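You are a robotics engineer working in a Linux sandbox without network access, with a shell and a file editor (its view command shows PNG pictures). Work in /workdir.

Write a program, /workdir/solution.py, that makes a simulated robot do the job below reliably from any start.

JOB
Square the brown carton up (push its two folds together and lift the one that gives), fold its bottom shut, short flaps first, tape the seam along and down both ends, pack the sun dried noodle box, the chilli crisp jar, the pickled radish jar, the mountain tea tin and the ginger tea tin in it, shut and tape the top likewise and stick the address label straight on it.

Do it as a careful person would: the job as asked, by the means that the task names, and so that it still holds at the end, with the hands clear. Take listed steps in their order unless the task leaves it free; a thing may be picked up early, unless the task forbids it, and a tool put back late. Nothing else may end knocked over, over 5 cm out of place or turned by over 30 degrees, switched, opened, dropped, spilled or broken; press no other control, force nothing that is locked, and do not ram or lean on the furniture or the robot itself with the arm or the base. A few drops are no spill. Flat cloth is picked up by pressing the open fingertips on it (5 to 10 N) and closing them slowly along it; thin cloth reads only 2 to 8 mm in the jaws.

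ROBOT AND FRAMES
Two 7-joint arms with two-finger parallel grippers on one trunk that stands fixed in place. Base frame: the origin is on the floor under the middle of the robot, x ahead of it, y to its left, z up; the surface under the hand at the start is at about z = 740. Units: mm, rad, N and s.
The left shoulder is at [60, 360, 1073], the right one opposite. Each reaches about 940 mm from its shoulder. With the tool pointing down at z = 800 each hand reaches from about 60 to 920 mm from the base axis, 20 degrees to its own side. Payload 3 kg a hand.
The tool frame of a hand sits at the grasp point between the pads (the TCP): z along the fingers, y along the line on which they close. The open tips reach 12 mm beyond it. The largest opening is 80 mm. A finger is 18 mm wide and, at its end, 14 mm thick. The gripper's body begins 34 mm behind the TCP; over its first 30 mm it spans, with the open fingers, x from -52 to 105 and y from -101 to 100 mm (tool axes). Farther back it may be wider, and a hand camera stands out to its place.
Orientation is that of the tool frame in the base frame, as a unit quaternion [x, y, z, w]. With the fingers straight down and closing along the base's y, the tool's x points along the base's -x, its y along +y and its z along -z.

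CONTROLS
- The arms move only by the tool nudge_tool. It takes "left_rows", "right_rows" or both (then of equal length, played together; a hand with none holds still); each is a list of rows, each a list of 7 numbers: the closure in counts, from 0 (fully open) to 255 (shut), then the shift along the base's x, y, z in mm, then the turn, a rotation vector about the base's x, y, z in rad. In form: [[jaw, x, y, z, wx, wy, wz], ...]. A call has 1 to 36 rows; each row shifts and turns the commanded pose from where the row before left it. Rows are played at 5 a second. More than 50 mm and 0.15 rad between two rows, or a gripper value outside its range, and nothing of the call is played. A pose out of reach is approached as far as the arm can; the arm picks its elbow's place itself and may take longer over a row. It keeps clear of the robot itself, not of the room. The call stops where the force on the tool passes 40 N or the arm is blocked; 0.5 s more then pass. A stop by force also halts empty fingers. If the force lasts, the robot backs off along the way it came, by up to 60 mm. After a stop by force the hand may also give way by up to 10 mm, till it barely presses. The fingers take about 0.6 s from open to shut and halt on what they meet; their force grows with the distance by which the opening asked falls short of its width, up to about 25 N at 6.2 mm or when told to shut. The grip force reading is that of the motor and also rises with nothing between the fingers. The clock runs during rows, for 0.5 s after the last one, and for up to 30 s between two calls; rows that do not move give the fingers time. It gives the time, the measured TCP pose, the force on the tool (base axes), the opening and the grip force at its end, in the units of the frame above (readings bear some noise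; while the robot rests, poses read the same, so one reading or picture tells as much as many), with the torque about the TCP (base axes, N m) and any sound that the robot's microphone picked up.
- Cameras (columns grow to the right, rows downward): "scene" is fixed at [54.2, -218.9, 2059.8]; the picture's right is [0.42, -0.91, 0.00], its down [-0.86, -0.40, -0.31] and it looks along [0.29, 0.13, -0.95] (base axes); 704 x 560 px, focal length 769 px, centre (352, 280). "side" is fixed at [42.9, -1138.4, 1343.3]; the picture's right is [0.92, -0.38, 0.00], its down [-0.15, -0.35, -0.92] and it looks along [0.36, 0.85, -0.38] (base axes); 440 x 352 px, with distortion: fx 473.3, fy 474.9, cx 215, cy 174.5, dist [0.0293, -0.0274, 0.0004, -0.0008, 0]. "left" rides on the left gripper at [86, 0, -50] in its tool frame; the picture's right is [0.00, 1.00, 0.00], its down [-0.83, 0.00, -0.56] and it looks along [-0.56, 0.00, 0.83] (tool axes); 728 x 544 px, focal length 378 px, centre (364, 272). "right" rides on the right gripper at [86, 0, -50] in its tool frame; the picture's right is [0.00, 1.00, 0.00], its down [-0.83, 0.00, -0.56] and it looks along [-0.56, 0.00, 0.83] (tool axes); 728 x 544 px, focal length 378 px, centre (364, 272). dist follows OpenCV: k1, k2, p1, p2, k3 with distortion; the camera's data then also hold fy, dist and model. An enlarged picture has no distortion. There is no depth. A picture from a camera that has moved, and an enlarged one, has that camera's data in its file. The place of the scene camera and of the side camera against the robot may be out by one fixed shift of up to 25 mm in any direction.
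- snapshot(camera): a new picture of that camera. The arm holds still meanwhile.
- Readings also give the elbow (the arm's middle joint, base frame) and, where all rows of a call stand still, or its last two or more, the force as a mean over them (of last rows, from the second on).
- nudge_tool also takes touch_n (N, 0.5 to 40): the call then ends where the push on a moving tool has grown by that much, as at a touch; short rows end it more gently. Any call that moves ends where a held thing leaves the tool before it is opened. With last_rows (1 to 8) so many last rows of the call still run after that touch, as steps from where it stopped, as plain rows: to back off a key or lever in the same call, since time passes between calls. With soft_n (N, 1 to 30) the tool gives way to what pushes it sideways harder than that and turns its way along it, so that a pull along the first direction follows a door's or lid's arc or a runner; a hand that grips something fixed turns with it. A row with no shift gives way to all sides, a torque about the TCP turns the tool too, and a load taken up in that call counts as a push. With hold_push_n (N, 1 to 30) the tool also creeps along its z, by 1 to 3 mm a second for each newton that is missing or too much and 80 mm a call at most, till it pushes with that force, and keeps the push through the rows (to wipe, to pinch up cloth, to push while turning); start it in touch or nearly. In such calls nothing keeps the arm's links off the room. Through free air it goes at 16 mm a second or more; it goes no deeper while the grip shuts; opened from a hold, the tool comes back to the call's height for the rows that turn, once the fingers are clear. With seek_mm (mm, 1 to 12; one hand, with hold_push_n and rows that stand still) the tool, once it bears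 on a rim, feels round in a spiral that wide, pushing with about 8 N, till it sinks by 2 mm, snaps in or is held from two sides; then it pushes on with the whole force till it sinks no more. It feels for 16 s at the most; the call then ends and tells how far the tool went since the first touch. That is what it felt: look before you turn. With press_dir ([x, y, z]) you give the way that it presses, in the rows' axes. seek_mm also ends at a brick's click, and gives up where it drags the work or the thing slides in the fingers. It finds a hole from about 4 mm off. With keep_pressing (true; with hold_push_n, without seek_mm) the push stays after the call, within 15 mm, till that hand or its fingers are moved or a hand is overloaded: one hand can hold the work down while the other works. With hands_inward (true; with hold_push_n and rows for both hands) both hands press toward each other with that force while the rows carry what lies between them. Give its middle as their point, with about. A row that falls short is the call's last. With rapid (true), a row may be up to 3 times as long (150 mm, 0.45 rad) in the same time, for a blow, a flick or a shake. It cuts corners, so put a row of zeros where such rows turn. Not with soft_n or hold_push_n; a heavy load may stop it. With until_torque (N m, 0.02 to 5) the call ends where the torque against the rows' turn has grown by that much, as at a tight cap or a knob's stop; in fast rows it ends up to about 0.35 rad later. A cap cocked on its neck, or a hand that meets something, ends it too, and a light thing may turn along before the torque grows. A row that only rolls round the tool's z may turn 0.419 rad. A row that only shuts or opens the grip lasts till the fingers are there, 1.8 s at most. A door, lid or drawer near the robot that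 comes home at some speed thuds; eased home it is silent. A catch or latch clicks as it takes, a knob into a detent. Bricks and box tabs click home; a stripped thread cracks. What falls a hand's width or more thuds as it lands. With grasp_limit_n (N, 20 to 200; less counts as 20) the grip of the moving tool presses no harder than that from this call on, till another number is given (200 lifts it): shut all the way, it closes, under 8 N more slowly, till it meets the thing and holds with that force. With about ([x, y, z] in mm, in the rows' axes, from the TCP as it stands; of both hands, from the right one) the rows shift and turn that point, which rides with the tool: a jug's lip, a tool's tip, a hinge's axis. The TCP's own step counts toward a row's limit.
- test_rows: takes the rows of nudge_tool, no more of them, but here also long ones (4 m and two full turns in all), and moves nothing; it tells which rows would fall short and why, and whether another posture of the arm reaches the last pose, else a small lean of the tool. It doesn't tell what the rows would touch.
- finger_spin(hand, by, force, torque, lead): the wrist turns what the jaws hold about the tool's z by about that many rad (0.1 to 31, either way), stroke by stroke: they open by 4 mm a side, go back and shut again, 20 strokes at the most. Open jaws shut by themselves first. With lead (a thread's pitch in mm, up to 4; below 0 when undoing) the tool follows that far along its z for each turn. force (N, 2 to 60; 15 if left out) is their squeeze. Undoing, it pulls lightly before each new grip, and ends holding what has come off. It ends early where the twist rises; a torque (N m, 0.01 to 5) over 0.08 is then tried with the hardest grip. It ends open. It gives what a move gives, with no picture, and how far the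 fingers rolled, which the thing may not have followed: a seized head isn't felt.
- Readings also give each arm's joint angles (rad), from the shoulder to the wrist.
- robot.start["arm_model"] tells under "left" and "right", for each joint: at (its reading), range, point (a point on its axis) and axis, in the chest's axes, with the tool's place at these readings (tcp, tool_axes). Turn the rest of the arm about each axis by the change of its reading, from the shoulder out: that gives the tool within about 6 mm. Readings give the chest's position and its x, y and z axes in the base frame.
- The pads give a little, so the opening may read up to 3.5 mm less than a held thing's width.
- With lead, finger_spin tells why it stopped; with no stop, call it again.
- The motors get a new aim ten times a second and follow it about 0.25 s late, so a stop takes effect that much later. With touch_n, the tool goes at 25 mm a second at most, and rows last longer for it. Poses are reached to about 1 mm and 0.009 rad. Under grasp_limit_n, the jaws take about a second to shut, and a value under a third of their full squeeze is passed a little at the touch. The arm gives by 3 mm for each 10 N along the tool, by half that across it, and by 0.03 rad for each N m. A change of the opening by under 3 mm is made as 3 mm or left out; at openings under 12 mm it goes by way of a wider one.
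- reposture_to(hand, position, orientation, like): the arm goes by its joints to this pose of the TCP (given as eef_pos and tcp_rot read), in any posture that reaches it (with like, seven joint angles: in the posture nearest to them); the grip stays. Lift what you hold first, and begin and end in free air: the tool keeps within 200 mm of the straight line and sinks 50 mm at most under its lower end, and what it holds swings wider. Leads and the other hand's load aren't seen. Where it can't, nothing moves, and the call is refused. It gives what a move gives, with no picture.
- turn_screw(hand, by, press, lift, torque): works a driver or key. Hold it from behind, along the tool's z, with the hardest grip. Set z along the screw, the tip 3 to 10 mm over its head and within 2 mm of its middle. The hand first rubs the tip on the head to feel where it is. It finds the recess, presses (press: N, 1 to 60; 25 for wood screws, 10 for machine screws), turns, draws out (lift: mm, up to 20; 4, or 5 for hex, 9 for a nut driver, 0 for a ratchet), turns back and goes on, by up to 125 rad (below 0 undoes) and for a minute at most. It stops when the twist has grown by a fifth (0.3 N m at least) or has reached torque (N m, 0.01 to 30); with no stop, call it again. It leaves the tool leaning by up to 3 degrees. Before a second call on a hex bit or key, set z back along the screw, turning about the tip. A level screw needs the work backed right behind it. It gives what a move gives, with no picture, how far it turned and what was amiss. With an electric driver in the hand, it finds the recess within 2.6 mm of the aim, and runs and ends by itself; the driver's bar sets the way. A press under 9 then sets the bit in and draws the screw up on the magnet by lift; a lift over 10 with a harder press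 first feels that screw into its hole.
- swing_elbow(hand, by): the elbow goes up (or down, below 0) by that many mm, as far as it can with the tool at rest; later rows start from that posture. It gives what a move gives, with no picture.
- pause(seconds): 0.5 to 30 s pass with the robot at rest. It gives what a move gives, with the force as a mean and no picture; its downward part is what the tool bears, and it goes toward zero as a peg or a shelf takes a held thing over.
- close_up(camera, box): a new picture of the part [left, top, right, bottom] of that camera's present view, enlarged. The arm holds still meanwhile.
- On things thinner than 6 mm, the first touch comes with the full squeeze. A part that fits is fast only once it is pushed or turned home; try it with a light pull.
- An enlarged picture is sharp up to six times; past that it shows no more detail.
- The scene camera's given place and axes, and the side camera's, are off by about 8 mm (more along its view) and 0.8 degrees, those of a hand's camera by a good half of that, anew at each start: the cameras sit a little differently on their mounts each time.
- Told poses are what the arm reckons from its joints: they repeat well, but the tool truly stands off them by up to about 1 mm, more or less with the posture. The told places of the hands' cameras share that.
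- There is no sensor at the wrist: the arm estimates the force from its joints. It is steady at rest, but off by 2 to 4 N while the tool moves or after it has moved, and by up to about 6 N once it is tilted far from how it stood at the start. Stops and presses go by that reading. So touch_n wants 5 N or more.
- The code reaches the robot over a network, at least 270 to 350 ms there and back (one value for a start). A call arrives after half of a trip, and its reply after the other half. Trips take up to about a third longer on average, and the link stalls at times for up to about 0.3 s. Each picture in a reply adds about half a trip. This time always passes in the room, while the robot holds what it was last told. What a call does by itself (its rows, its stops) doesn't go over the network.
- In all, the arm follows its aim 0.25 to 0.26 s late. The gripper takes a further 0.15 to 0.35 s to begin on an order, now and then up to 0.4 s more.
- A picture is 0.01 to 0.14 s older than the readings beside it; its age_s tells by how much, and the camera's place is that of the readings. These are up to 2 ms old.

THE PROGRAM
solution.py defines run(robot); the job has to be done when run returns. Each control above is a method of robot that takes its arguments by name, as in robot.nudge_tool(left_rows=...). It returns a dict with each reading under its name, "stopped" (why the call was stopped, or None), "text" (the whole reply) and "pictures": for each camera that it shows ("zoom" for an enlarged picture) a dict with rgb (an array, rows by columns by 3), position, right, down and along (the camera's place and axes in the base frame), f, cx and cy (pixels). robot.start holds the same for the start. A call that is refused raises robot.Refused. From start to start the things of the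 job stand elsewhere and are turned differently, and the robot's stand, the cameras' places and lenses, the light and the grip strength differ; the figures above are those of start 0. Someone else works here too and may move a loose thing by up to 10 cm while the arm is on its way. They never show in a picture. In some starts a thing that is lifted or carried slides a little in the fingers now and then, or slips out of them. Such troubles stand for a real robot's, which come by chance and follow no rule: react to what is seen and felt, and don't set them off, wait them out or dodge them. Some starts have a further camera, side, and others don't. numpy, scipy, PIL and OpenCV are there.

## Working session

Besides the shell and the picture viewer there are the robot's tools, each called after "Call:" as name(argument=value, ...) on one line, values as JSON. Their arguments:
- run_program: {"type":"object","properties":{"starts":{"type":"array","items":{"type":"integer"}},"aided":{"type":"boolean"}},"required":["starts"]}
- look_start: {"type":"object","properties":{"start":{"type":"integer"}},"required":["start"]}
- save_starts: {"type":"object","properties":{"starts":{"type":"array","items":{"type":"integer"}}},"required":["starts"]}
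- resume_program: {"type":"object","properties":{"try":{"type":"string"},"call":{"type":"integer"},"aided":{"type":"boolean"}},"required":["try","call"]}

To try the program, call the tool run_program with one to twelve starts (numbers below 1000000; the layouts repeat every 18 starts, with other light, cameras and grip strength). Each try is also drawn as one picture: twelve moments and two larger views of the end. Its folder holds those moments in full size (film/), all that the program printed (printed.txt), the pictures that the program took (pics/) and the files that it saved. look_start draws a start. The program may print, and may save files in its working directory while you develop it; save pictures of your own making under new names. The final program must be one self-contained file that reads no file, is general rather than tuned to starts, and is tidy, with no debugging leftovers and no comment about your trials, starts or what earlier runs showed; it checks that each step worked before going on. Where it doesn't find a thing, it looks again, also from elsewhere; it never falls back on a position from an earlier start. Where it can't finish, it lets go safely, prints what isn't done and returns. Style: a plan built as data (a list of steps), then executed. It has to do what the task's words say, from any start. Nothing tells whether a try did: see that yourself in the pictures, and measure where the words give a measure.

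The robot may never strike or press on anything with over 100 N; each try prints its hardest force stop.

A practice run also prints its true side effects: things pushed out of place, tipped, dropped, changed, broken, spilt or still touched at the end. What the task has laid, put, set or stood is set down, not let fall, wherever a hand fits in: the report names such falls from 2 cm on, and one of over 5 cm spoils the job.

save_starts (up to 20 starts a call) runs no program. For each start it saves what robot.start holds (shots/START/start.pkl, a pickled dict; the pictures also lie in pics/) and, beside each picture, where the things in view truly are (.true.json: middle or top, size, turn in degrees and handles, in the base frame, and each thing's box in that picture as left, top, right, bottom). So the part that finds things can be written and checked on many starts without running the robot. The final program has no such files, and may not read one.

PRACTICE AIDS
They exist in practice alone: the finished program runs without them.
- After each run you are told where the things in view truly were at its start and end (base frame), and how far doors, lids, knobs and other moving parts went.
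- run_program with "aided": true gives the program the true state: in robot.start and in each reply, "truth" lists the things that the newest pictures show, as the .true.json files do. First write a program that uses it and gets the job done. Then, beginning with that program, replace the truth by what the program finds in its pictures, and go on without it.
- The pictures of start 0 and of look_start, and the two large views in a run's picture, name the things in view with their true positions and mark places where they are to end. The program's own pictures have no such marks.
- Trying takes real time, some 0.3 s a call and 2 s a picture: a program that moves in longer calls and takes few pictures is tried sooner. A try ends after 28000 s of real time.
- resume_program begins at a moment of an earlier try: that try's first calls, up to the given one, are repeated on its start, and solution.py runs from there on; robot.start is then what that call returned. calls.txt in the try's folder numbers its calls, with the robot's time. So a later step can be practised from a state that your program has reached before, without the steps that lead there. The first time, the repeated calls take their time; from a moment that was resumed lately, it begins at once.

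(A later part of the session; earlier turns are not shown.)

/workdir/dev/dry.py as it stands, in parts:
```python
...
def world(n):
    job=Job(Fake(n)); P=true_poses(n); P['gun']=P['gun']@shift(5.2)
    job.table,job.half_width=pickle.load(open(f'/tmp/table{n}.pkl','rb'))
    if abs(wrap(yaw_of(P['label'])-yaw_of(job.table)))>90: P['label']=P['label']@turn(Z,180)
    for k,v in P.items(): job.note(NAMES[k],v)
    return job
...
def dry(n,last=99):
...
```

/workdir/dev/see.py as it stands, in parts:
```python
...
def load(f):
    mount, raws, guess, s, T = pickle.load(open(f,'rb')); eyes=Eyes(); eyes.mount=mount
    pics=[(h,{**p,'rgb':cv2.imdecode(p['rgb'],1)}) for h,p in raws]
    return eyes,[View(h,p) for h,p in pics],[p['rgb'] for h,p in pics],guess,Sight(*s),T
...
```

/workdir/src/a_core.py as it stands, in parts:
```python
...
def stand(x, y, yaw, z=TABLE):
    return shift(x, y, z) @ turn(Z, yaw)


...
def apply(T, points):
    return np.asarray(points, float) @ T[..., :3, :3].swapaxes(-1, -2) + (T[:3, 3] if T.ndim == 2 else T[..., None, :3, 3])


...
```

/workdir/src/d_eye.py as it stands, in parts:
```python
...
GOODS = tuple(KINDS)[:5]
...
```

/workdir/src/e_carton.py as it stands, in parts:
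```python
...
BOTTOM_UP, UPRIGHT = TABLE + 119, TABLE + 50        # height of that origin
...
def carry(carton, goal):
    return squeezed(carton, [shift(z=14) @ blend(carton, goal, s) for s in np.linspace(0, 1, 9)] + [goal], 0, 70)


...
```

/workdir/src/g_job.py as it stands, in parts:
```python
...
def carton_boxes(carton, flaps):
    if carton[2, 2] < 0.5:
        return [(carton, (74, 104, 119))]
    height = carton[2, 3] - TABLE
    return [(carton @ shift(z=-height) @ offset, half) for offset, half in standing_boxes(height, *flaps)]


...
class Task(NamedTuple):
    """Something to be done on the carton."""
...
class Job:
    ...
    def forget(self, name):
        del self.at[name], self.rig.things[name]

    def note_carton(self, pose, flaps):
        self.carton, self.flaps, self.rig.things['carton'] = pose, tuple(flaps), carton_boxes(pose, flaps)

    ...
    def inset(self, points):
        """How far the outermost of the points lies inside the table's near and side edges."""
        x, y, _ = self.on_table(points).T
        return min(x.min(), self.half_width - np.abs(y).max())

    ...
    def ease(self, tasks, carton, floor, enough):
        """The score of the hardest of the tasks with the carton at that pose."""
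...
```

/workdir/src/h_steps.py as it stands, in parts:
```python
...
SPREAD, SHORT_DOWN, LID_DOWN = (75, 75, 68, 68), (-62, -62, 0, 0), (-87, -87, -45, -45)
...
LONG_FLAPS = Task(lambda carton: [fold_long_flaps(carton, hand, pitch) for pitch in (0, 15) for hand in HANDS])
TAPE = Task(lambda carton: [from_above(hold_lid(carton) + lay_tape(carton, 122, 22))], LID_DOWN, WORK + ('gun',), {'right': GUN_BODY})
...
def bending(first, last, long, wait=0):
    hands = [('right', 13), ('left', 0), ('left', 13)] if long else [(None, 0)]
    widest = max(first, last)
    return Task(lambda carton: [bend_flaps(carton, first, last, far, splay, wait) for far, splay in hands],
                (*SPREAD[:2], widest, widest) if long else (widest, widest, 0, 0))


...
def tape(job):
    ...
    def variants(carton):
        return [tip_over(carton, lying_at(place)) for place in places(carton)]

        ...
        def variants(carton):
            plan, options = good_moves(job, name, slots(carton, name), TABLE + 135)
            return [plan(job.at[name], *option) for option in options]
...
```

Call:
run_program(starts=[15,16], aided=true)

```text
start 15: the program ran to its end; ended at 1026 s after 520 calls; force stops 0; side effects: none; picture: runs/097_start15/film.png
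truly, at the start (base frame, mm): brown carton middle [682.0, -95.0, 742.0], turned -45.0 degrees; sun dried noodle box middle [771.0, 49.0, 760.0], turned -45.0 degrees; brown carton inside top [653.0, -125.0, 813.0], turned -45.0 degrees; chilli crisp jar middle [388.0, -39.0, 772.0], turned -172.0 degrees; pickled radish jar middle [477.0, -83.0, 772.0], turned -64.0 degrees; mountain tea tin middle [515.0, 71.0, 774.0], turned -45.0 degrees; ginger tea tin middle [550.0, 13.0, 774.0], turned 121.0 degrees; address label middle [619.0, 121.0, 815.0], turned -45.0 degrees; label feeder middle [642.0, 144.0, 777.0], turned -45.0 degrees; brown carton back bottom flap middle [722.0, -254.0, 751.0], turned to 0.0 degrees (shut 90.0, open 0.0); brown carton front bottom flap middle [623.0, -155.0, 742.0], turned to 0.0 degrees (shut 90.0, open 0.0); brown carton right bottom flap middle [746.0, -272.0, 744.0], turned to -0.0 degrees (shut 90.0, open 0.0); brown carton left bottom flap middle [605.0, -131.0, 748.0], turned to 0.0 degrees (shut 90.0, open 0.0); brown carton back wall middle [781.0, -194.0, 751.0], turned to 178.0 degrees (shut 90.0, open 0.0); brown carton right wall middle [803.0, -216.0, 744.0], turned to 2.0 degrees (shut 90.0, open 0.0); brown carton left wall middle [661.0, -74.0, 748.0], turned to 2.0 degrees (shut 90.0, open 0.0)
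truly, at the end (base frame, mm): brown carton middle [682.0, -95.0, 742.0], turned -45.0 degrees; sun dried noodle box middle [771.0, 49.0, 760.0], turned -45.0 degrees; brown carton inside top [653.0, -125.0, 813.0], turned -45.0 degrees; chilli crisp jar middle [388.0, -39.0, 772.0], turned -172.0 degrees; pickled radish jar middle [477.0, -83.0, 772.0], turned -64.0 degrees; mountain tea tin middle [515.0, 71.0, 774.0], turned -45.0 degrees; ginger tea tin middle [550.0, 13.0, 774.0], turned 121.0 degrees; address label middle [619.0, 121.0, 815.0], turned -45.0 degrees; brown carton left bottom flap middle [605.0, -131.0, 748.0], turned to 0.0 degrees (shut 90.0, open 0.0); brown carton front bottom flap middle [623.0, -155.0, 742.0], turned to 0.0 degrees (shut 90.0, open 0.0); brown carton back bottom flap middle [722.0, -254.0, 751.0], turned to 0.0 degrees (shut 90.0, open 0.0); brown carton right bottom flap middle [746.0, -272.0, 744.0], turned to -0.0 degrees (shut 90.0, open 0.0); brown carton left wall middle [661.0, -74.0, 748.0], turned to 2.0 degrees (shut 90.0, open 0.0); brown carton back wall middle [781.0, -194.0, 751.0], turned to 178.0 degrees (shut 90.0, open 0.0); brown carton right wall middle [803.0, -216.0, 744.0], turned to 2.0 degrees (shut 90.0, open 0.0); brown carton left top flap middle [718.0, -18.0, 748.0], turned to 0.0 degrees (shut 90.0, open 0.0)
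truly, parts that move: brown carton back bottom flap turns from 90 (shut) to 0 (open) degrees: 0 at the start, 0 to 0 on the way, 0 at the end; brown carton front bottom flap turns from 90 (shut) to 0 (open) degrees: 0 at the start, 0 to 0 on the way, 0 at the end; brown carton right bottom flap turns from 90 (shut) to 0 (open) degrees: -0 at the start, -0 to -0 on the way, -0 at the end; brown carton left bottom flap turns from 90 (shut) to 0 (open) degrees: 0 at the start, 0 to 0 on the way, 0 at the end; brown carton back wall turns from 90 (shut) to 0 (open) degrees: 178 at the start, 178 to 178 on the way, 178 at the end; brown carton right wall turns from 90 (shut) to 0 (open) degrees: 2 at the start, 2 to 2 on the way, 2 at the end; brown carton left wall turns from 90 (shut) to 0 (open) degrees: 2 at the start, 2 to 2 on the way, 2 at the end; brown carton left top flap turns from 90 (shut) to 0 (open) degrees: 0 at the start, 0 to 0 on the way, 0 at the end
653.0, -125.0, 813.0], 'size': [188.0, 128.0], 'yaw': -45.0}, {'name': 'chilli crisp jar', 'centre': [388.0, -39.0, 772.0], 'size': [50.0, 50.0, 64.0], 'yaw': -172.0, 'tilt': 0, 'foot_top_z': [740.0, 804.0]}, {'name': 'pickled radish jar', 'centre': [477.0, -83.0, 772.0], 'size': [50.0, 50.0, 64.0], 'yaw': -64.0, 'tilt': 0, 'foot_top_z': [740.0, 804.0]}, {'name': 'mountain tea tin', 'centre': [515.0, 71.0, 774.0], 'size': [47.0, 47.0, 68.0], 'yaw': -45.0, 'tilt': 0, 'foot_top_z': [740.0, 808.0]}, {'name': 'ginger tea tin', 'centre': [550.0, 13.0, 774.0], 'size': [47.0, 47.0, 68.0], 'yaw': 121.0, 'tilt': 0, 'foot_top_z': [740.0, 808.0]}, {'name': 'address label', 'centre': [619.0, 121.0, 815.0], 'size': [62.0, 100.0, 0.0], 'yaw': -45.0, 'tilt': 0, 'foot_top_z': [814.0, 816.0]}, {'name': 'brown carton left bottom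 flap', 'centre': [605.0, -131.0, 748.0], 'handles': [[601.0, -166.0, 749.0]], 'moves': 'turns', 'axis': [0.71, -0.71, 0.03], 'pivot': [630.0, -105.0, 748.0], 'now': 0.0, 'shut_open': [90.0, 0.0]}, {'name': 'brown carton front bottom flap', 'centre': [623.0, -155.0, 742.0], 'handles': [[581.0, -151.0, 742.0]], 'moves': 'turns', 'axis': [-0.71, 0.71, 0.0], 'pivot': [648.0, -130.0, 742.0], 'now': 0.0, 'shut_open': [90.0, 0.0]}, {'name': 'brown carton back bottom flap', 'centre': [722.0, -254.0, 751.0], 'handles': [[726.0, -296.0, 751.0]], 'moves': 'turns', 'axis': [0.71, -0.71, 0.0], 'pivot': [747.0, -228.0, 751.0], 'now': 0.0, 'shut_open': [90.0, 0.0]}, {'name': 'brown carton left wall', 'centre': [661.0, -74.0, 748.0], 'moves': 'turns', 'axis': [-0.71, -0.71, 0.0], 'pivot': [711.0, -124.0, 749.0], 'now': 2.0, 'shut_open': [90.0, 0.0]}, {'name': 'brown carton right bottom flap', 'centre': [746.0, -272.0, 744.0], 'handles': [[711.0, -276.0, 743.0]], 'moves': 'turns', 'axis': [-0.71, 0.71, -0.03], 'pivot': [771.0, -247.0, 744.0], 'now': -0.0, 'shut_open': [90.0, 0.0]}, {'name': 'brown carton back wall', 'centre': [781.0, -194.0, 751.0], 'moves': 'turns', 'axis': [-0.71, -0.71, 0.0], 'pivot': [852.0, -265.0, 749.0], 'now': 178.0, 'shut_open': [90.0, 0.0]}, {'name': 'brown carton left top flap', 'centre': [718.0, -18.0, 748.0], 'handles': [[737.0, 2.0, 748.0]], 'moves': 'turns', 'axis': [-0.71, 0.71, -0.03], 'pivot': [692.0, -43.0, 748.0], 'now': 0.0, 'shut_open': [90.0, 0.0]}, {'name': 'label feeder', 'centre': [642.0, 144.0, 777.0], 'size': [120.0, 118.0, 75.0], 'yaw': -45.0, 'tilt': 0, 'foot_top_z': [740.0, 815.0]}], 'pictures': {}}
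1245.5561382770538

start 16: the program ran to its end; ended at 864 s after 438 calls; force stops 0; side effects: none; picture: runs/097_start16/film.png
truly, at the start (base frame, mm): brown carton middle [684.0, -164.0, 742.0], turned -42.0 degrees; sun dried noodle box middle [839.0, 51.0, 760.0], turned -48.0 degrees; brown carton inside top [656.0, -195.0, 813.0], turned -42.0 degrees; chilli crisp jar middle [451.0, -28.0, 772.0], turned 7.0 degrees; pickled radish jar middle [578.0, -38.0, 772.0], turned 174.0 degrees; mountain tea tin middle [635.0, 51.0, 774.0], turned 42.0 degrees; ginger tea tin middle [519.0, -88.0, 774.0], turned 42.0 degrees; address label middle [701.0, 115.0, 815.0], turned -43.0 degrees; brown carton left bottom flap middle [608.0, -203.0, 748.0], turned to 0.0 degrees (shut 90.0, open 0.0); brown carton front bottom flap middle [628.0, -226.0, 742.0], turned to 0.0 degrees (shut 90.0, open 0.0); brown carton back bottom flap middle [733.0, -319.0, 751.0], turned to 0.0 degrees (shut 90.0, open 0.0); label feeder middle [724.0, 140.0, 777.0], turned -43.0 degrees; brown carton left wall middle [662.0, -144.0, 748.0], turned to 2.0 degrees (shut 90.0, open 0.0); brown carton right bottom flap middle [758.0, -336.0, 744.0], turned to -0.0 degrees (shut 90.0, open 0.0); brown carton back wall middle [789.0, -257.0, 751.0], turned to 178.0 degrees (shut 90.0, open 0.0); brown carton right wall middle [811.0, -277.0, 744.0], turned to 2.0 degrees (shut 90.0, open 0.0)
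truly, at the end (base frame, mm): brown carton middle [684.0, -164.0, 742.0], turned -42.0 degrees; sun dried noodle box middle [839.0, 51.0, 760.0], turned -48.0 degrees; brown carton inside top [656.0, -195.0, 813.0], turned -42.0 degrees; chilli crisp jar middle [451.0, -28.0, 772.0], turned 7.0 degrees; pickled radish jar middle [578.0, -38.0, 772.0], turned 174.0 degrees; mountain tea tin middle [635.0, 51.0, 774.0], turned 42.0 degrees; ginger tea tin middle [519.0, -88.0, 774.0], turned 42.0 degrees; address label middle [701.0, 115.0, 815.0], turned -43.0 degrees; brown carton left bottom flap middle [608.0, -203.0, 748.0], turned to 0.0 degrees (shut 90.0, open 0.0); brown carton front bottom flap middle [628.0, -226.0, 742.0], turned to 0.0 degrees (shut 90.0, open 0.0); brown carton left wall middle [662.0, -144.0, 748.0], turned to 2.0 degrees (shut 90.0, open 0.0); brown carton back bottom flap middle [733.0, -319.0, 751.0], turned to 0.0 degrees (shut 90.0, open 0.0); brown carton right bottom flap middle [758.0, -336.0, 744.0], turned to -0.0 degrees (shut 90.0, open 0.0); brown carton left top flap middle [715.0, -84.0, 748.0], turned to 0.0 degrees (shut 90.0, open 0.0); brown carton back wall middle [789.0, -257.0, 751.0], turned to 178.0 degrees (shut 90.0, open 0.0); brown carton front top flap middle [740.0, -101.0, 742.0], turned to 0.0 degrees (shut 90.0, open 0.0)
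truly, parts that move: brown carton left bottom flap turns from 90 (shut) to 0 (open) degrees: 0 at the start, 0 to 0 on the way, 0 at the end; brown carton front bottom flap turns from 90 (shut) to 0 (open) degrees: 0 at the start, 0 to 0 on the way, 0 at the end; brown carton back bottom flap turns from 90 (shut) to 0 (open) degrees: 0 at the start, 0 to 0 on the way, 0 at the end; brown carton left wall turns from 90 (shut) to 0 (open) degrees: 2 at the start, 2 to 2 on the way, 2 at the end; brown carton right bottom flap turns from 90 (shut) to 0 (open) degrees: -0 at the start, -0 to -0 on the way, -0 at the end; brown carton back wall turns from 90 (shut) to 0 (open) degrees: 178 at the start, 178 to 178 on the way, 178 at the end; brown carton right wall turns from 90 (shut) to 0 (open) degrees: 2 at the start, 2 to 2 on the way, 2 at the end; brown carton left top flap turns from 90 (shut) to 0 (open) degrees: 0 at the start, 0 to 0 on the way, 0 at the end
 jar', 'centre': [451.0, -28.0, 772.0], 'size': [50.0, 50.0, 64.0], 'yaw': 7.0, 'tilt': 0, 'foot_top_z': [740.0, 804.0]}, {'name': 'pickled radish jar', 'centre': [578.0, -38.0, 772.0], 'size': [50.0, 50.0, 64.0], 'yaw': 174.0, 'tilt': 0, 'foot_top_z': [740.0, 804.0]}, {'name': 'mountain tea tin', 'centre': [635.0, 51.0, 774.0], 'size': [47.0, 47.0, 68.0], 'yaw': 42.0, 'tilt': 0, 'foot_top_z': [740.0, 808.0]}, {'name': 'ginger tea tin', 'centre': [519.0, -88.0, 774.0], 'size': [47.0, 47.0, 68.0], 'yaw': 42.0, 'tilt': 0, 'foot_top_z': [740.0, 808.0]}, {'name': 'address label', 'centre': [701.0, 115.0, 815.0], 'size': [62.0, 100.0, 0.0], 'yaw': -43.0, 'tilt': 0, 'foot_top_z': [814.0, 816.0]}, {'name': 'brown carton left bottom flap', 'centre': [608.0, -203.0, 748.0], 'handles': [[607.0, -239.0, 749.0]], 'moves':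 'turns', 'axis': [0.75, -0.66, 0.03], 'pivot': [632.0, -177.0, 748.0], 'now': 0.0, 'shut_open': [90.0, 0.0]}, {'name': 'brown carton front bottom flap', 'centre': [628.0, -226.0, 742.0], 'handles': [[586.0, -225.0, 742.0]], 'moves': 'turns', 'axis': [-0.75, 0.67, 0.0], 'pivot': [652.0, -200.0, 742.0], 'now': 0.0, 'shut_open': [90.0, 0.0]}, {'name': 'brown carton left wall', 'centre': [662.0, -144.0, 748.0], 'moves': 'turns', 'axis': [-0.67, -0.75, 0.0], 'pivot': [714.0, -190.0, 749.0], 'now': 2.0, 'shut_open': [90.0, 0.0]}, {'name': 'brown carton back bottom flap', 'centre': [733.0, -319.0, 751.0], 'handles': [[739.0, -361.0, 751.0]], 'moves': 'turns', 'axis': [0.75, -0.67, 0.0], 'pivot': [756.0, -293.0, 751.0], 'now': 0.0, 'shut_open': [90.0, 0.0]}, {'name': 'brown carton left top flap', 'centre': [715.0, -84.0, 748.0], 'handles': [[733.0, -64.0, 748.0]], 'moves': 'turns', 'axis': [-0.75, 0.66, -0.03], 'pivot': [691.0, -111.0, 748.0], 'now': 0.0, 'shut_open': [90.0, 0.0]}, {'name': 'brown carton right bottom flap', 'centre': [758.0, -336.0, 744.0], 'handles': [[723.0, -342.0, 743.0]], 'moves': 'turns', 'axis': [-0.75, 0.66, -0.03], 'pivot': [782.0, -310.0, 744.0], 'now': -0.0, 'shut_open': [90.0, 0.0]}, {'name': 'brown carton front top flap', 'centre': [740.0, -101.0, 742.0], 'handles': [[758.0, -81.0, 742.0]], 'moves': 'turns', 'axis': [0.75, -0.67, 0.0], 'pivot': [716.0, -128.0, 742.0], 'now': 0.0, 'shut_open': [90.0, 0.0]}, {'name': 'brown carton back wall', 'centre': [789.0, -257.0, 751.0], 'moves': 'turns', 'axis': [-0.67, -0.75, 0.0], 'pivot': [863.0, -323.0, 749.0], 'now': 178.0, 'shut_open': [90.0, 0.0]}], 'pictures': {}}
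1045.1541073322296
```

```bash
cd /workdir; python3 - <<'E'
import json,glob,re
for f in sorted(glob.glob('runs/097*/tape.json')):
    D=json.load(open(f)); print(f, D[0][3])
    for d in D:
        if 'cannot reach' in d[5]: continue
        print(d[:3],'%.2f'%d[4],re.sub(r'\s+',' ',d[5])[:170])
E
```

```text
runs/097_start15/tape.json 859.0
[390, -150, 0] 0.05 right hand would fall short: row 3 (row 3: the arm would meet the other arm; short by 9.0 mm and 0.017 rad; another posture of the arm reaches the last pose)
[390, -200, 0] 0.06 every row is in reach
[420, -200, 0] 0.10 right hand would fall short: row 3 (row 3: the arm would meet the other arm; short by 31.0 mm and 0.07 rad; another posture of the arm reaches the last pose)
[390, -100, -15] 0.07 every row is in reach
[390, -150, -15] 0.18 every row is in reach
[390, -200, -15] 0.23 every row is in reach
[390, -250, -15] 0.26 TROUBLE it found no way there; nothing moved
[420, -200, -15] 0.09 every row is in reach
[420, -250, -15] 0.14 TROUBLE it found no way there; nothing moved
[390, -100, -30] 0.25 every row is in reach
[390, -150, -30] 0.28 every row is in reach
[390, -200, -30] 0.29 every row is in reach
[390, -250, -30] 0.31 every row is in reach
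[420, -100, -30] 0.09 every row is in reach
[420, -150, -30] 0.23 every row is in reach
[420, -200, -30] 0.29 every row is in reach
[420, -250, -30] 0.24 TROUBLE it found no way there; nothing moved
[450, -200, -30] 0.05 right hand would fall short: row 3 (row 3: the arm would meet the other arm; short by 8.0 mm and 0.017 rad; another posture of the arm reaches the last pose)
[450, -250, -30] 0.07 every row is in reach
[390, -100, -45] 0.09 every row is in reach
[390, -150, -45] 0.18 every row is in reach
[390, -200, -45] 0.29 every row is in reach
[390, -250, -45] 0.36 every row is in reach
[390, -300, -45] 0.27 TROUBLE it found no way there; nothing moved
[420, -100, -45] 0.17 every row is in reach
[420, -150, -45] 0.26 every row is in reach
[420, -200, -45] 0.34 every row is in reach
[420, -250, -45] 0.36 TROUBLE it found no way there; nothing moved
[450, -150, -45] 0.31 every row is in reach
[450, -200, -45] 0.36 every row is in reach
[450, -250, -45] 0.26 every row is in reach
[480, -250, -45] 0.08 every row is in reach
runs/097_start16/tape.json 790.0
[390, -150, 0] 0.12 every row is in reach
[390, -200, 0] 0.06 every row is in reach
[420, -150, 0] 0.04 right hand would fall short: row 3 (row 3: the arm would meet the other arm; short by 32.0 mm and 0.07 rad; another posture of the arm reaches the last pose)
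[420, -200, 0] 0.14 right hand would fall short: row 3 (row 3: the arm would meet the other arm; short by 28.0 mm and 0.07 rad; another posture of the arm reaches the last pose)
[450, -200, 0] 0.10 right hand would fall short: row 3, 4 (row 3: the arm would meet the other arm; short by 52.0 mm and 0.122 rad; another posture of the arm reaches the last pose)
[390, -100, -15] 0.08 every row is in reach
[390, -150, -15] 0.16 every row is in reach
[390, -200, -15] 0.20 every row is in reach
[390, -250, -15] 0.28 TROUBLE it found no way there; nothing moved
[420, -150, -15] 0.08 right hand would fall short: row 3 (row 3: the arm would meet the other arm; short by 11.0 mm and 0.017 rad; another posture of the arm reaches the last pose)
[420, -200, -15] 0.24 every row is in reach
[420, -250, -15] 0.21 TROUBLE it found no way there; nothing moved
[390, -100, -30] 0.11 every row is in reach
[390, -150, -30] 0.17 every row is in reach
[390, -200, -30] 0.32 every row is in reach
[390, -250, -30] 0.36 TROUBLE it found no way there; nothing moved
[420, -150, -30] 0.24 every row is in reach
[420, -200, -30] 0.35 every row is in reach
[420, -250, -30] 0.36 TROUBLE it found no way there; nothing moved
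[450, -200, -30] 0.14 right hand would fall short: row 3 (row 3: the arm would meet the other arm; short by 11.0 mm and 0.017 rad; another posture of the arm reaches the last pose)
[450, -250, -30] 0.19 every row is in reach
[390, -250, -45] 0.36 TROUBLE it found no way there; nothing moved
[390, -300, -45] 0.27 TROUBLE it found no way there; nothing moved
[420, -100, -45] 0.02 every row is in reach
[420, -150, -45] 0.02 every row is in reach
[420, -200, -45] 0.18 every row is in reach
[420, -250, -45] 0.36 TROUBLE it found no way there; nothing moved
[450, -150, -45] 0.28 every row is in reach
[450, -200, -45] 0.36 every row is in reach
[450, -250, -45] 0.36 every row is in reach
[480, -250, -45] 0.05 every row is in reach
```

```bash
cd /workdir; export OMP_NUM_THREADS=1; cat > /tmp/a.py <<'E'
import sys; A=sys.argv[:]; sys.argv=['x']; __name__='x'
exec(open('/workdir/dev/dry.py').read())
n=int(A[1]); job=world(n); rig=job.rig
for g in GOODS+('flat',): job.forget(g)
c0=stand(440,-160,-15,BOTTOM_UP); job.note_carton(c0,LID_DOWN)
for x,y,yaw in ((400,-150,-30),(400,-200,-30),(420,-200,-30),(440,-200,-45),(400,-200,-15)):
    c=stand(x,y,yaw,BOTTOM_UP); t=time.time()
    print(n,(x,y,yaw),'inset %.0f'%job.inset(apply(c,[(-72,0,0),(0,104,0),(0,-104,0)])),'tape %.2f'%job.ease([TAPE],c,-9,1),'carry %.2f'%job.ease([Task(lambda g:[carry(c0,g)],LID_DOWN)],c,-9,1),'%.1fs'%(time.time()-t))
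    if yaw==-30 and y==-200:
        rig.loads=TAPE.loads; rig.things['carton']=carton_boxes(c,LID_DOWN); why(TAPE.variants(c)[0],TAPE.touching); rig.loads={}; why(carry(c0,c))
E
python3 /tmp/a.py 11 > /tmp/o1 & python3 /tmp/a.py 1 > /tmp/o2; wait; cut -c1-260 /tmp/o1 /tmp/o2
```

```text
11 (400, -150, -30) inset 75 tape 0.29 carry -0.46 0.6s
11 (400, -200, -30) inset 75 tape 0.29 carry -1.72 0.5s
left [0.31, 0.3, 0.3, 0.29, 0.09] err 0 at 39/43 [ 432.9 -145.9  985.3] limit j4 0.48 at 21 j4min 1.40 j6 0.21 {}
right [0.31, 0.29, 0.29, 0.26, 0.21, -0.0] err 0 at 17/43 [ 466.9  -84.1 1093.3] limit j4 0.57 at 35 j4min 1.25 j6 1.96 {'leaflet': (29, 24)}
arms [-0.38, -0.38, -0.27, 0.03, 0.24, 0.35, 0.34, 0.35, 0.34, 0.4, 0.39, 0.39, 0.39, 0.52, 0.18, 0.4, 0.37, 0.2, 0.27, 0.64, 1.01, 0.98, 0.93, 1.03, 1.08, 1.19, 0.97, 0.63, 0.73, 0.66, 1.0, 1.17, 1.36, 1.6, 1.6, 1.37, 1.2, 1.13, 1.16, 1.22, 1.34, 1.49, 1.49]
left [0.62, 0.62, 0.61, 0.61, 0.6, 0.58] err 0 at 14/18 [ 479.5  -62.3 1090. ] limit j4 0.89 at 5 j4min 1.86 j6 0.68 {}
right [-1.72] err 15 at 11/18 [ 320.5 -337.7  892. ] limit j4 0.00 at 11 j4min 2.58 j6 0.71 {'trunk': (-57, 95)}
arms [0.66, 0.66, 0.65, 0.64, 0.63, 0.62, 0.4, 0.4, 0.45, 0.49, 0.5, 0.93, 0.93, 0.87, 0.9, 0.96, 1.03, 1.03]
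11 (420, -200, -30) inset 95 tape 0.15 carry -0.08 0.4s
left [0.34, 0.33, 0.32, 0.31, 0.13, 0.05] err 0 at 21/43 [ 300.5 -109.8  975.3] limit j4 0.52 at 21 j4min 1.31 j6 0.26 {}
right [0.17, 0.15, 0.15, 0.12, 0.11, 0.06] err 0 at 14/43 [543.7  14.3 997.7] limit j4 0.63 at 35 j4min 1.11 j6 1.97 {'leaflet': (15, 13)}
arms [-0.46, -0.46, -0.37, -0.06, 0.17, 0.13, 0.1, 0.15, 0.12, 0.05, 0.05, 0.05, 0.05, 0.18, 0.06, 0.17, 0.03, -0.21, -0.2, 0.14, 0.55, 0.85, 0.92, 1.03, 1.08, 1.19, 0.97, 0.63, 0.73, 0.66, 1.0, 1.17, 1.36, 1.6, 1.6, 1.37, 1.2, 1.13, 1.16, 1.22, 1.34, 1.49, 1.
left [0.62, 0.62, 0.61, 0.61, 0.61, 0.58] err 0 at 14/18 [ 499.5  -62.3 1090. ] limit j4 0.89 at 5 j4min 1.80 j6 0.68 {}
right [-0.08] err 0 at 15/18 [ 340.5 -337.7  958. ] limit j4 0.00 at 11 j4min 2.59 j6 0.60 {'trunk': (-6, 115)}
arms [0.73, 0.73, 0.72, 0.72, 0.71, 0.72, 0.52, 0.51, 0.54, 0.56, 0.56, 1.08, 1.1, 1.05, 1.08, 1.09, 1.16, 1.13]
11 (440, -200, -45) inset 104 tape -0.13 carry -0.28 0.5s
11 (400, -200, -15) inset 68 tape 0.22 carry 0.04 0.5s
1 (400, -150, -30) inset -21 tape 0.30 carry -0.46 0.6s
1 (400, -200, -30) inset -22 tape 0.30 carry -1.76 0.5s
left [0.31, 0.3, 0.3, 0.29, 0.09] err 0 at 39/43 [ 432.9 -145.9  985.3] limit j4 0.48 at 21 j4min 1.40 j6 0.21 {}
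right [0.57, 0.55, 0.49, 0.48, 0.47, 0.2] err 0 at 16/43 [ 500.1  -26.5 1090. ] limit j4 0.57 at 35 j4min 1.27 j6 1.92 {}
arms [-0.29, -0.29, -0.22, 0.04, 0.25, 0.35, 0.34, 0.35, 0.34, 0.39, 0.39, 0.39, 0.39, 0.51, 0.3, 0.51, 0.37, 0.2, 0.26, 0.64, 1.01, 0.98, 0.93, 1.03, 1.08, 1.19, 0.97, 0.63, 0.73, 0.66, 1.0, 1.17, 1.36, 1.6, 1.6, 1.37, 1.2, 1.13, 1.16, 1.22, 1.34, 1.49, 1.49]
left [0.62, 0.62, 0.61, 0.61, 0.6, 0.58] err 0 at 14/18 [ 479.5  -62.3 1090. ] limit j4 0.89 at 5 j4min 1.85 j6 0.68 {}
right [-1.76] err 16 at 11/18 [ 320.5 -337.7  892. ] limit j4 0.00 at 11 j4min 2.58 j6 0.72 {'trunk': (-56, 95)}
arms [0.66, 0.66, 0.65, 0.64, 0.63, 0.62, 0.4, 0.4, 0.45, 0.49, 0.5, 0.93, 0.93, 0.87, 0.9, 0.95, 1.03, 1.03]
1 (420, -200, -30) inset -2 tape 0.29 carry -0.08 0.4s
left [0.34, 0.33, 0.32, 0.31, 0.09, 0.06] err 0 at 21/43 [ 300.5 -109.8  975.3] limit j4 0.52 at 21 j4min 1.31 j6 0.26 {}
right [0.57, 0.56, 0.49, 0.46, 0.45, 0.34] err 0 at 16/43 [ 520.1  -26.5 1090. ] limit j7 0.58 at 14 j4min 1.13 j6 1.93 {}
arms [-0.34, -0.34, -0.29, -0.05, 0.18, 0.13, 0.1, 0.14, 0.12, 0.05, 0.04, 0.04, 0.04, 0.18, 0.17, 0.17, 0.03, -0.21, -0.2, 0.14, 0.55, 0.85, 0.92, 1.03, 1.08, 1.19, 0.97, 0.63, 0.73, 0.66, 1.0, 1.17, 1.36, 1.6, 1.6, 1.37, 1.2, 1.13, 1.16, 1.22, 1.34, 1.49, 1.
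left [0.62, 0.62, 0.61, 0.61, 0.61, 0.58] err 0 at 14/18 [ 499.5  -62.3 1090. ] limit j4 0.89 at 5 j4min 1.80 j6 0.68 {}
right [-0.08] err 0 at 15/18 [ 340.5 -337.7  958. ] limit j4 0.00 at 11 j4min 2.59 j6 0.60 {'trunk': (-6, 115)}
arms [0.73, 0.73, 0.72, 0.71, 0.71, 0.72, 0.52, 0.51, 0.54, 0.56, 0.57, 1.08, 1.1, 1.05, 1.08, 1.09, 1.16, 1.14]
1 (440, -200, -45) inset 7 tape 0.36 carry -0.28 0.4s
1 (400, -200, -15) inset -29 tape 0.22 carry 0.04 0.5s
```

```bash
cd /workdir; export OMP_NUM_THREADS=1; cat > dev/scan_joint.py <<'E'
import sys; A=sys.argv[:]; sys.argv=['x']; __name__='x'
exec(open('/workdir/dev/dry.py').read())
h=float(A[1]); job=world(1); rig=job.rig
for g in list(job.at): job.forget(g)
for yaw in (-7,-15,-22,-30,-38):
  print('yaw',yaw)
  for x in (385,410,435,460):
    row=[]
    for y in (-125,-160,-195,-230,-265):
        c=stand(x,y,yaw,h); t=job.ease([TAPE],c,0.1,0.3)
        if t<=0.1: row.append('   .    '+'    '*(h<800)); continue
        f=job.ease([LONG_FLAPS],c,0,0.3); s='%3.0f %3.0f'%(100*t,100*max(f,-.09))
        if h<800: s+=' %3.0f'%(100*max(-.09,job.ease([bending(0,130,True),bending(0,140,False)],c,0,0.3)))
        row.append(s+' ')
    print(x,'|'.join(row),flush=True)
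E
python3 dev/scan_joint.py 859 > /tmp/o1 & python3 dev/scan_joint.py 790 > /tmp/o2; wait; paste /tmp/o1 /tmp/o2 | expand -t 56
```

```text
yaw -7                                                  yaw -7
385    .    | 13  17 | 15  14 | 11  12 |   .            385    .        | 16  15   5 | 16  17   4 | 13  22   5 |   .        
410    .    |   .    |   .    | 18  18 |   .            410    .        | 14  23  12 | 25  23  12 | 22  27  13 |   .        
435    .    |   .    |   .    |   .    |   .            435    .        |   .        | 10  28  20 | 23  30  20 |   .        
460    .    |   .    |   .    |   .    |   .            460    .        |   .        |   .        |   .        |   .        
yaw -15                                                 yaw -15
385    .    | 12  15 | 30  11 | 30   9 | 22   7         385  17  17   0 | 14  13   0 | 20   9   0 | 23  11   0 | 23  17   0 
410    .    |   .    | 15  18 | 18  16 |   .            410    .        | 21  20   5 | 21  17   5 | 29  16   6 |   .        
435    .    |   .    |   .    |   .    |   .            435    .        |   .        |   .        | 18  22  13 |   .        
460    .    |   .    |   .    |   .    |   .            460    .        |   .        |   .        |   .        |   .        
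yaw -22                                                 yaw -22
385  20  17 | 17  13 | 23   9 | 30   7 | 30   5         385  11  15   0 | 20  11   0 | 18   7   0 | 25   5   0 | 30   3   0 
410  10  24 | 15  20 | 15  16 | 25  14 | 17  13         410  11  22   1 | 22  18   0 | 30  14   0 | 30  12   0 | 21  11   0 
435    .    |   .    |   .    |   .    |   .            435    .        |   .        | 15  22   6 | 23  20   7 |   .        
460    .    |   .    |   .    |   .    |   .            460    .        |   .        |   .        |   .        |   .        
yaw -30                                                 yaw -30
385  28  15 | 27  11 | 28   7 | 30   4 | 29   4         385  11  13   0 | 20   9   0 | 30   5   0 | 30   2   0 | 26   1   0 
410  29  22 | 27  17 | 30  14 | 29  12 | 29  10         410  14  20   0 | 24  16   0 | 30  12   0 | 30  10   0 | 27   8   0 
435    .    | 10  23 | 12  21 | 18  19 | 13  17         435    .        | 17  23   0 | 26  20   0 | 30  17   0 | 23  16   0 
460    .    |   .    |   .    |   .    |   .            460    .        |   .        |   .        |   .        |   .        
yaw -38                                                 yaw -38
385  27  14 | 30   9 | 30   5 | 30   3 | 30   1         385    .        |   .        | 30   3   0 | 30   0   0 | 30   0   0 
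410  30  20 | 30  16 | 30  12 | 30   9 | 30   8         410  23  19   0 | 29  14   0 | 30  10   0 | 30   7   0 | 30   6   0 
435  25  21 | 29  19 | 30  16 | 30  13 | 22  10         435  21  21   0 | 30  19   0 | 30  16   0 | 30  13   0 | 30  10   0 
460    .    |   .    | 13  13 | 13  10 | 11   6         460    .        |   .        | 17  13   0 | 22  10   0 | 16   7   0 
```

```bash
cd /workdir && wc -l src/*.py && cat src/a_core.py src/b_arm.py
```

```text
  141 src/a_core.py
   93 src/b_arm.py
  258 src/c_rig.py
  283 src/d_eye.py
  278 src/e_carton.py
  199 src/g_job.py
  324 src/h_steps.py
  113 src/z_dev.py
 1689 total
"""Sets up a flat carton, packs it, tapes it and labels it with two arms. Units: mm, N, degrees."""
import math
from itertools import takewhile
from typing import NamedTuple

import cv2
import numpy as np
from scipy.spatial.transform import Rotation

X, Y, Z = np.eye(3)
HANDS = ('left', 'right')
OTHER = {'left': 'right', 'right': 'left'}
SIDE = {'left': 1, 'right': -1}
TABLE = 740.0
HIGH = 1090.0                       # height at which the hands travel


class Trouble(Exception):
    """A step did not work."""


class OutOfReach(Trouble):
    """The arms have no way to do something, and did not try."""


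# ---------------------------------------------------------------- geometry

def vec(*values):
    return np.array(values, float)


def unit(v):
    return np.asarray(v, float) / np.linalg.norm(v)


def cos_sin(angle):
    return math.cos(math.radians(angle)), math.sin(math.radians(angle))


def shift(x=0.0, y=0.0, z=0.0):
    T = np.eye(4)
    T[:3, 3] = x, y, z
    return T


def turn(axis, angle):
    T = np.eye(4)
    T[:3, :3] = Rotation.from_rotvec(unit(axis) * math.radians(angle)).as_matrix()
    return T


def stand(x, y, yaw, z=TABLE):
    return shift(x, y, z) @ turn(Z, yaw)


def axes(z, x):
    """The orientation whose z axis is z and whose x axis is nearest to x."""
    z = unit(z)
    x = unit(x - z * np.dot(x, z))
    T = np.eye(4)
    T[:3, :3] = np.column_stack([x, np.cross(z, x), z])
    return T


def touch(place, orientation, part=(0, 0, 0)):
    """The tool pose that brings the tool's point `part` to `place`."""
    return shift(*place) @ orientation @ shift(*-vec(*part))


def apply(T, points):
    return np.asarray(points, float) @ T[..., :3, :3].swapaxes(-1, -2) + (T[:3, 3] if T.ndim == 2 else T[..., None, :3, 3])


def yaw_of(T):
    return math.degrees(math.atan2(T[1, 0], T[0, 0]))


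def wrap(angle, period=360):
    return (angle + period / 2) % period - period / 2


def raised(T, height=HIGH):
    return shift(z=max(0, height - T[2, 3])) @ T


def difference(a, b):
    return b[:3, 3] - a[:3, 3], Rotation.from_matrix(b[:3, :3] @ a[:3, :3].T).as_rotvec()


def distance(a, b):
    """How far apart two poses are, with 100 mm for each radian."""
    move, spin = difference(a, b)
    return np.linalg.norm(move) + 100 * np.linalg.norm(spin)


def blend(a, b, share):
    move, spin = difference(a, b)
    T = shift(*(a[:3, 3] + move * share))
    T[:3, :3] = Rotation.from_rotvec(spin * share).as_matrix() @ a[:3, :3]
    return T


def row_count(a, b, step, spin_step):
    move, spin = difference(a, b)
    return max(1, math.ceil(max(np.linalg.norm(move) / step, np.linalg.norm(spin) / spin_step) - 1e-6))


def filled(ways, step, spin_step):
    """Equally long lists of poses for each hand, with poses between them so that no step is longer than given."""
    out = {hand: [way[0]] for hand, way in ways.items()}
    for goals in list(zip(*ways.values()))[1:]:
        starts = [way[-1] for way in out.values()]
        n = max(row_count(a, b, step, spin_step) for a, b in zip(starts, goals))
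        for way, a, b in zip(out.values(), starts, goals):
            way += [blend(a, b, k / n) for k in range(1, n + 1)]
    return out


DOWN = axes(-Z, -X)                 # fingers down, closing along y, camera toward the robot


def box_distance(box, centres, radii=0):
    """Distances from spheres to a box, given as (pose, half sizes), or a drum, given as (pose, (radius, half height))."""
    local = apply(np.linalg.inv(box[0]), centres)
    if len(box[1]) == 2:
        local = np.stack([np.hypot(local[..., 0], local[..., 1]), local[..., 2]], -1)
    outside = np.abs(local) - box[1]
    return np.linalg.norm(np.maximum(outside, 0), axis=-1) + np.minimum(outside.max(-1), 0) - radii


def cloud(box):
    """Spheres (rows of centre and radius) that stand in for a box or a drum."""
    pose, half = box
    if len(half) == 2:
        return np.array([[*apply(pose, (0, 0, z)), half[0]] for z in (-half[1] / 2, half[1] / 2)])
    grid = np.stack(np.meshgrid(*[np.linspace(-h, h, int(h / 12) + 2) for h in half]), -1).reshape(-1, 3)
    return np.c_[apply(pose, grid), np.zeros(len(grid))]


def gap(boxes, spheres):
    return min([box_distance(box, spheres[:, :3], spheres[:, 3]).min() for box in boxes], default=np.inf)


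# ---------------------------------------------------------------- the arms' kinematics and outline

def beads(a, b, radius, count):
    return [np.r_[vec(*a) + (vec(*b) - vec(*a)) * t, radius] for t in np.linspace(0, 1, count)]


HAND_BODY = np.array(beads((0, -80, -54), (0, 80, -54), 21, 9) + beads((0, -76, -78), (0, 76, -78), 25, 7)
                     + beads((-38, 0, -55), (-38, 0, -68), 17, 2) + beads((96, 0, -57), (104, 0, -61), 20, 2)
                     + beads((0, 0, -219), (0, 0, -137), 45, 3) + [[58, 0, -125, 28]])
LINK_BEADS = 21                     # the first spheres of an outline belong to the links, the rest to the hand


def fingers(opening):
    return [bead for side in (-1, 1) for bead in beads((0, side * (opening / 2 + 6), 4), (0, side * (opening / 2 + 12), -26), 9, 3)]


class Arm:
    """Works on whole batches of joint vectors."""

    def __init__(self, model, chest):
        self.zero, self.limits = np.array(model['at']), np.array(model['range'])
        self.axis = np.array([unit(a) for a in model['axis']])
        self.shoulder = np.add(model['point'][0], chest)
        self.link = np.diff(np.vstack([model['point'], model['tcp']]), axis=0)
        self.tool = Rotation.from_matrix(np.array(model['tool_axes']).T).as_matrix()
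        self.cross = np.array([np.cross(np.eye(3), a) for a in self.axis])
        self.cross2 = self.cross @ self.cross

    def forward(self, q):
        """Gives the tool's place and orientation and each joint's place and axis."""
        angle = (q - self.zero)[..., None, None]
        joint = np.eye(3) + np.sin(angle) * self.cross + (1 - np.cos(angle)) * self.cross2
        R, places, directions = np.eye(3), [np.broadcast_to(self.shoulder, q.shape[:-1] + (3,))], []
        for i in range(7):
            R = R @ joint[..., i, :, :]
            directions.append(R @ self.axis[i])
            places.append(places[-1] + R @ self.link[i])
        return places[-1], R @ self.tool, np.stack(places[:-1], -2), np.stack(directions, -2)

    def solve(self, q, pose, rounds):
        middle, half = self.limits.mean(1), np.ptp(self.limits, axis=1) / 2
        for k in range(rounds + 1):
            p, R, places, directions = self.forward(q)
            error = np.concatenate([(pose[..., :3, 3] - p) / 300,
                                    Rotation.from_matrix(pose[..., :3, :3] @ R.swapaxes(1, 2)).as_rotvec()], -1)
            if k == rounds:
                return q, 300 * np.linalg.norm(error, axis=1)
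            J = np.concatenate([np.cross(directions, p[:, None] - places) / 300, directions], -1)
            W = np.clip(1.02 - ((q - middle) / half) ** 6, 0.02, 1)[..., None] * J
            dq = (W @ np.linalg.solve(J.swapaxes(1, 2) @ W + 1e-4 * np.eye(6), error[..., None]))[..., 0]
            q = np.clip(q + dq * np.minimum(1, 0.4 / (np.abs(dq).max(1, keepdims=True) + 1e-9)), *self.limits.T)

    def follow(self, q, poses):
        """Joint paths along the poses from each of q, and how far (rad) they stay from limits and singular postures."""
        path, margin = [], np.inf
        for k in range(poses.shape[-3]):
            before = q
            q, error = self.solve(q, poses[..., k, :, :], 3 if k else 25)
            free = np.minimum(q - self.limits[:, 0], self.limits[:, 1] - q).min(-1)
            free = np.minimum(free, np.minimum(np.abs(q[:, 5]) + 0.1, q[:, 3] - 0.5))
            if k:
                free = np.minimum(free, 0.9 - np.abs(q - before).max(-1))
            margin = np.minimum(margin, free - np.maximum(error - 0.5, 0) / 10)
            path.append(q)
        return np.stack(path, 1), margin

    def outline(self, q, load):
        """Spheres (centres, radii) round the links, the hand and what it holds."""
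        p, R, places, directions = self.forward(q)
        elbow, wrist, a4, a5, a6 = places[..., 3, :], places[..., 4, :], *np.moveaxis(directions[..., 3:6, :], -2, 0)
        fore = a5 * np.sign((a5 * (wrist - elbow)).sum(-1, keepdims=True))
        links = [(places[..., 0, :], places[..., 2, :], 62, 5), (elbow - 45 * a4, elbow + 45 * a4, 60, 3),
                 (wrist - 354 * fore, wrist - 234 * fore, 57, 3),
                 (wrist - 194 * fore + 45 * a6, wrist - 64 * fore + 82 * a6, 40, 4),
                 (wrist - 5 * a6, wrist + 82 * a6, 48, 3), (wrist, p - 207 * R[..., 2], 46, 3)]
        hand = np.vstack([HAND_BODY, *load])
        centres = np.stack([a + (b - a) * t for a, b, _, n in links for t in np.linspace(0, 1, n)], -2)
        centres = np.concatenate([centres, p[..., None, :] + hand[:, :3] @ R.swapaxes(-1, -2)], -2)
        return centres, np.r_[[r for _, _, r, n in links for _ in range(n)], hand[:, 3]]

    def seeds(self, count):
        low, high = vec(-1, -0.5, -0.8, 1.2, -2.4, 0.6, -3.0), vec(1, 0.8, 0.8, 2.6, 2.4, 2.2, 1.6)
        return np.random.default_rng(0).uniform(low, high, (count, 7))


def arm_room(a, b):
    """A score for the room between two outlines. The hands may come nearer to each other than the links."""
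    gaps = np.linalg.norm(a[0][..., :, None, :] - b[0][..., None, :, :], axis=-1) - a[1][:, None] - b[1]
    hands = gaps[..., LINK_BEADS:, LINK_BEADS:].min((-1, -2))
    links = np.minimum(gaps[..., :LINK_BEADS, :].min((-1, -2)), gaps[..., :LINK_BEADS].min((-1, -2)))
    return np.minimum(hands / 40, links / 150)
```

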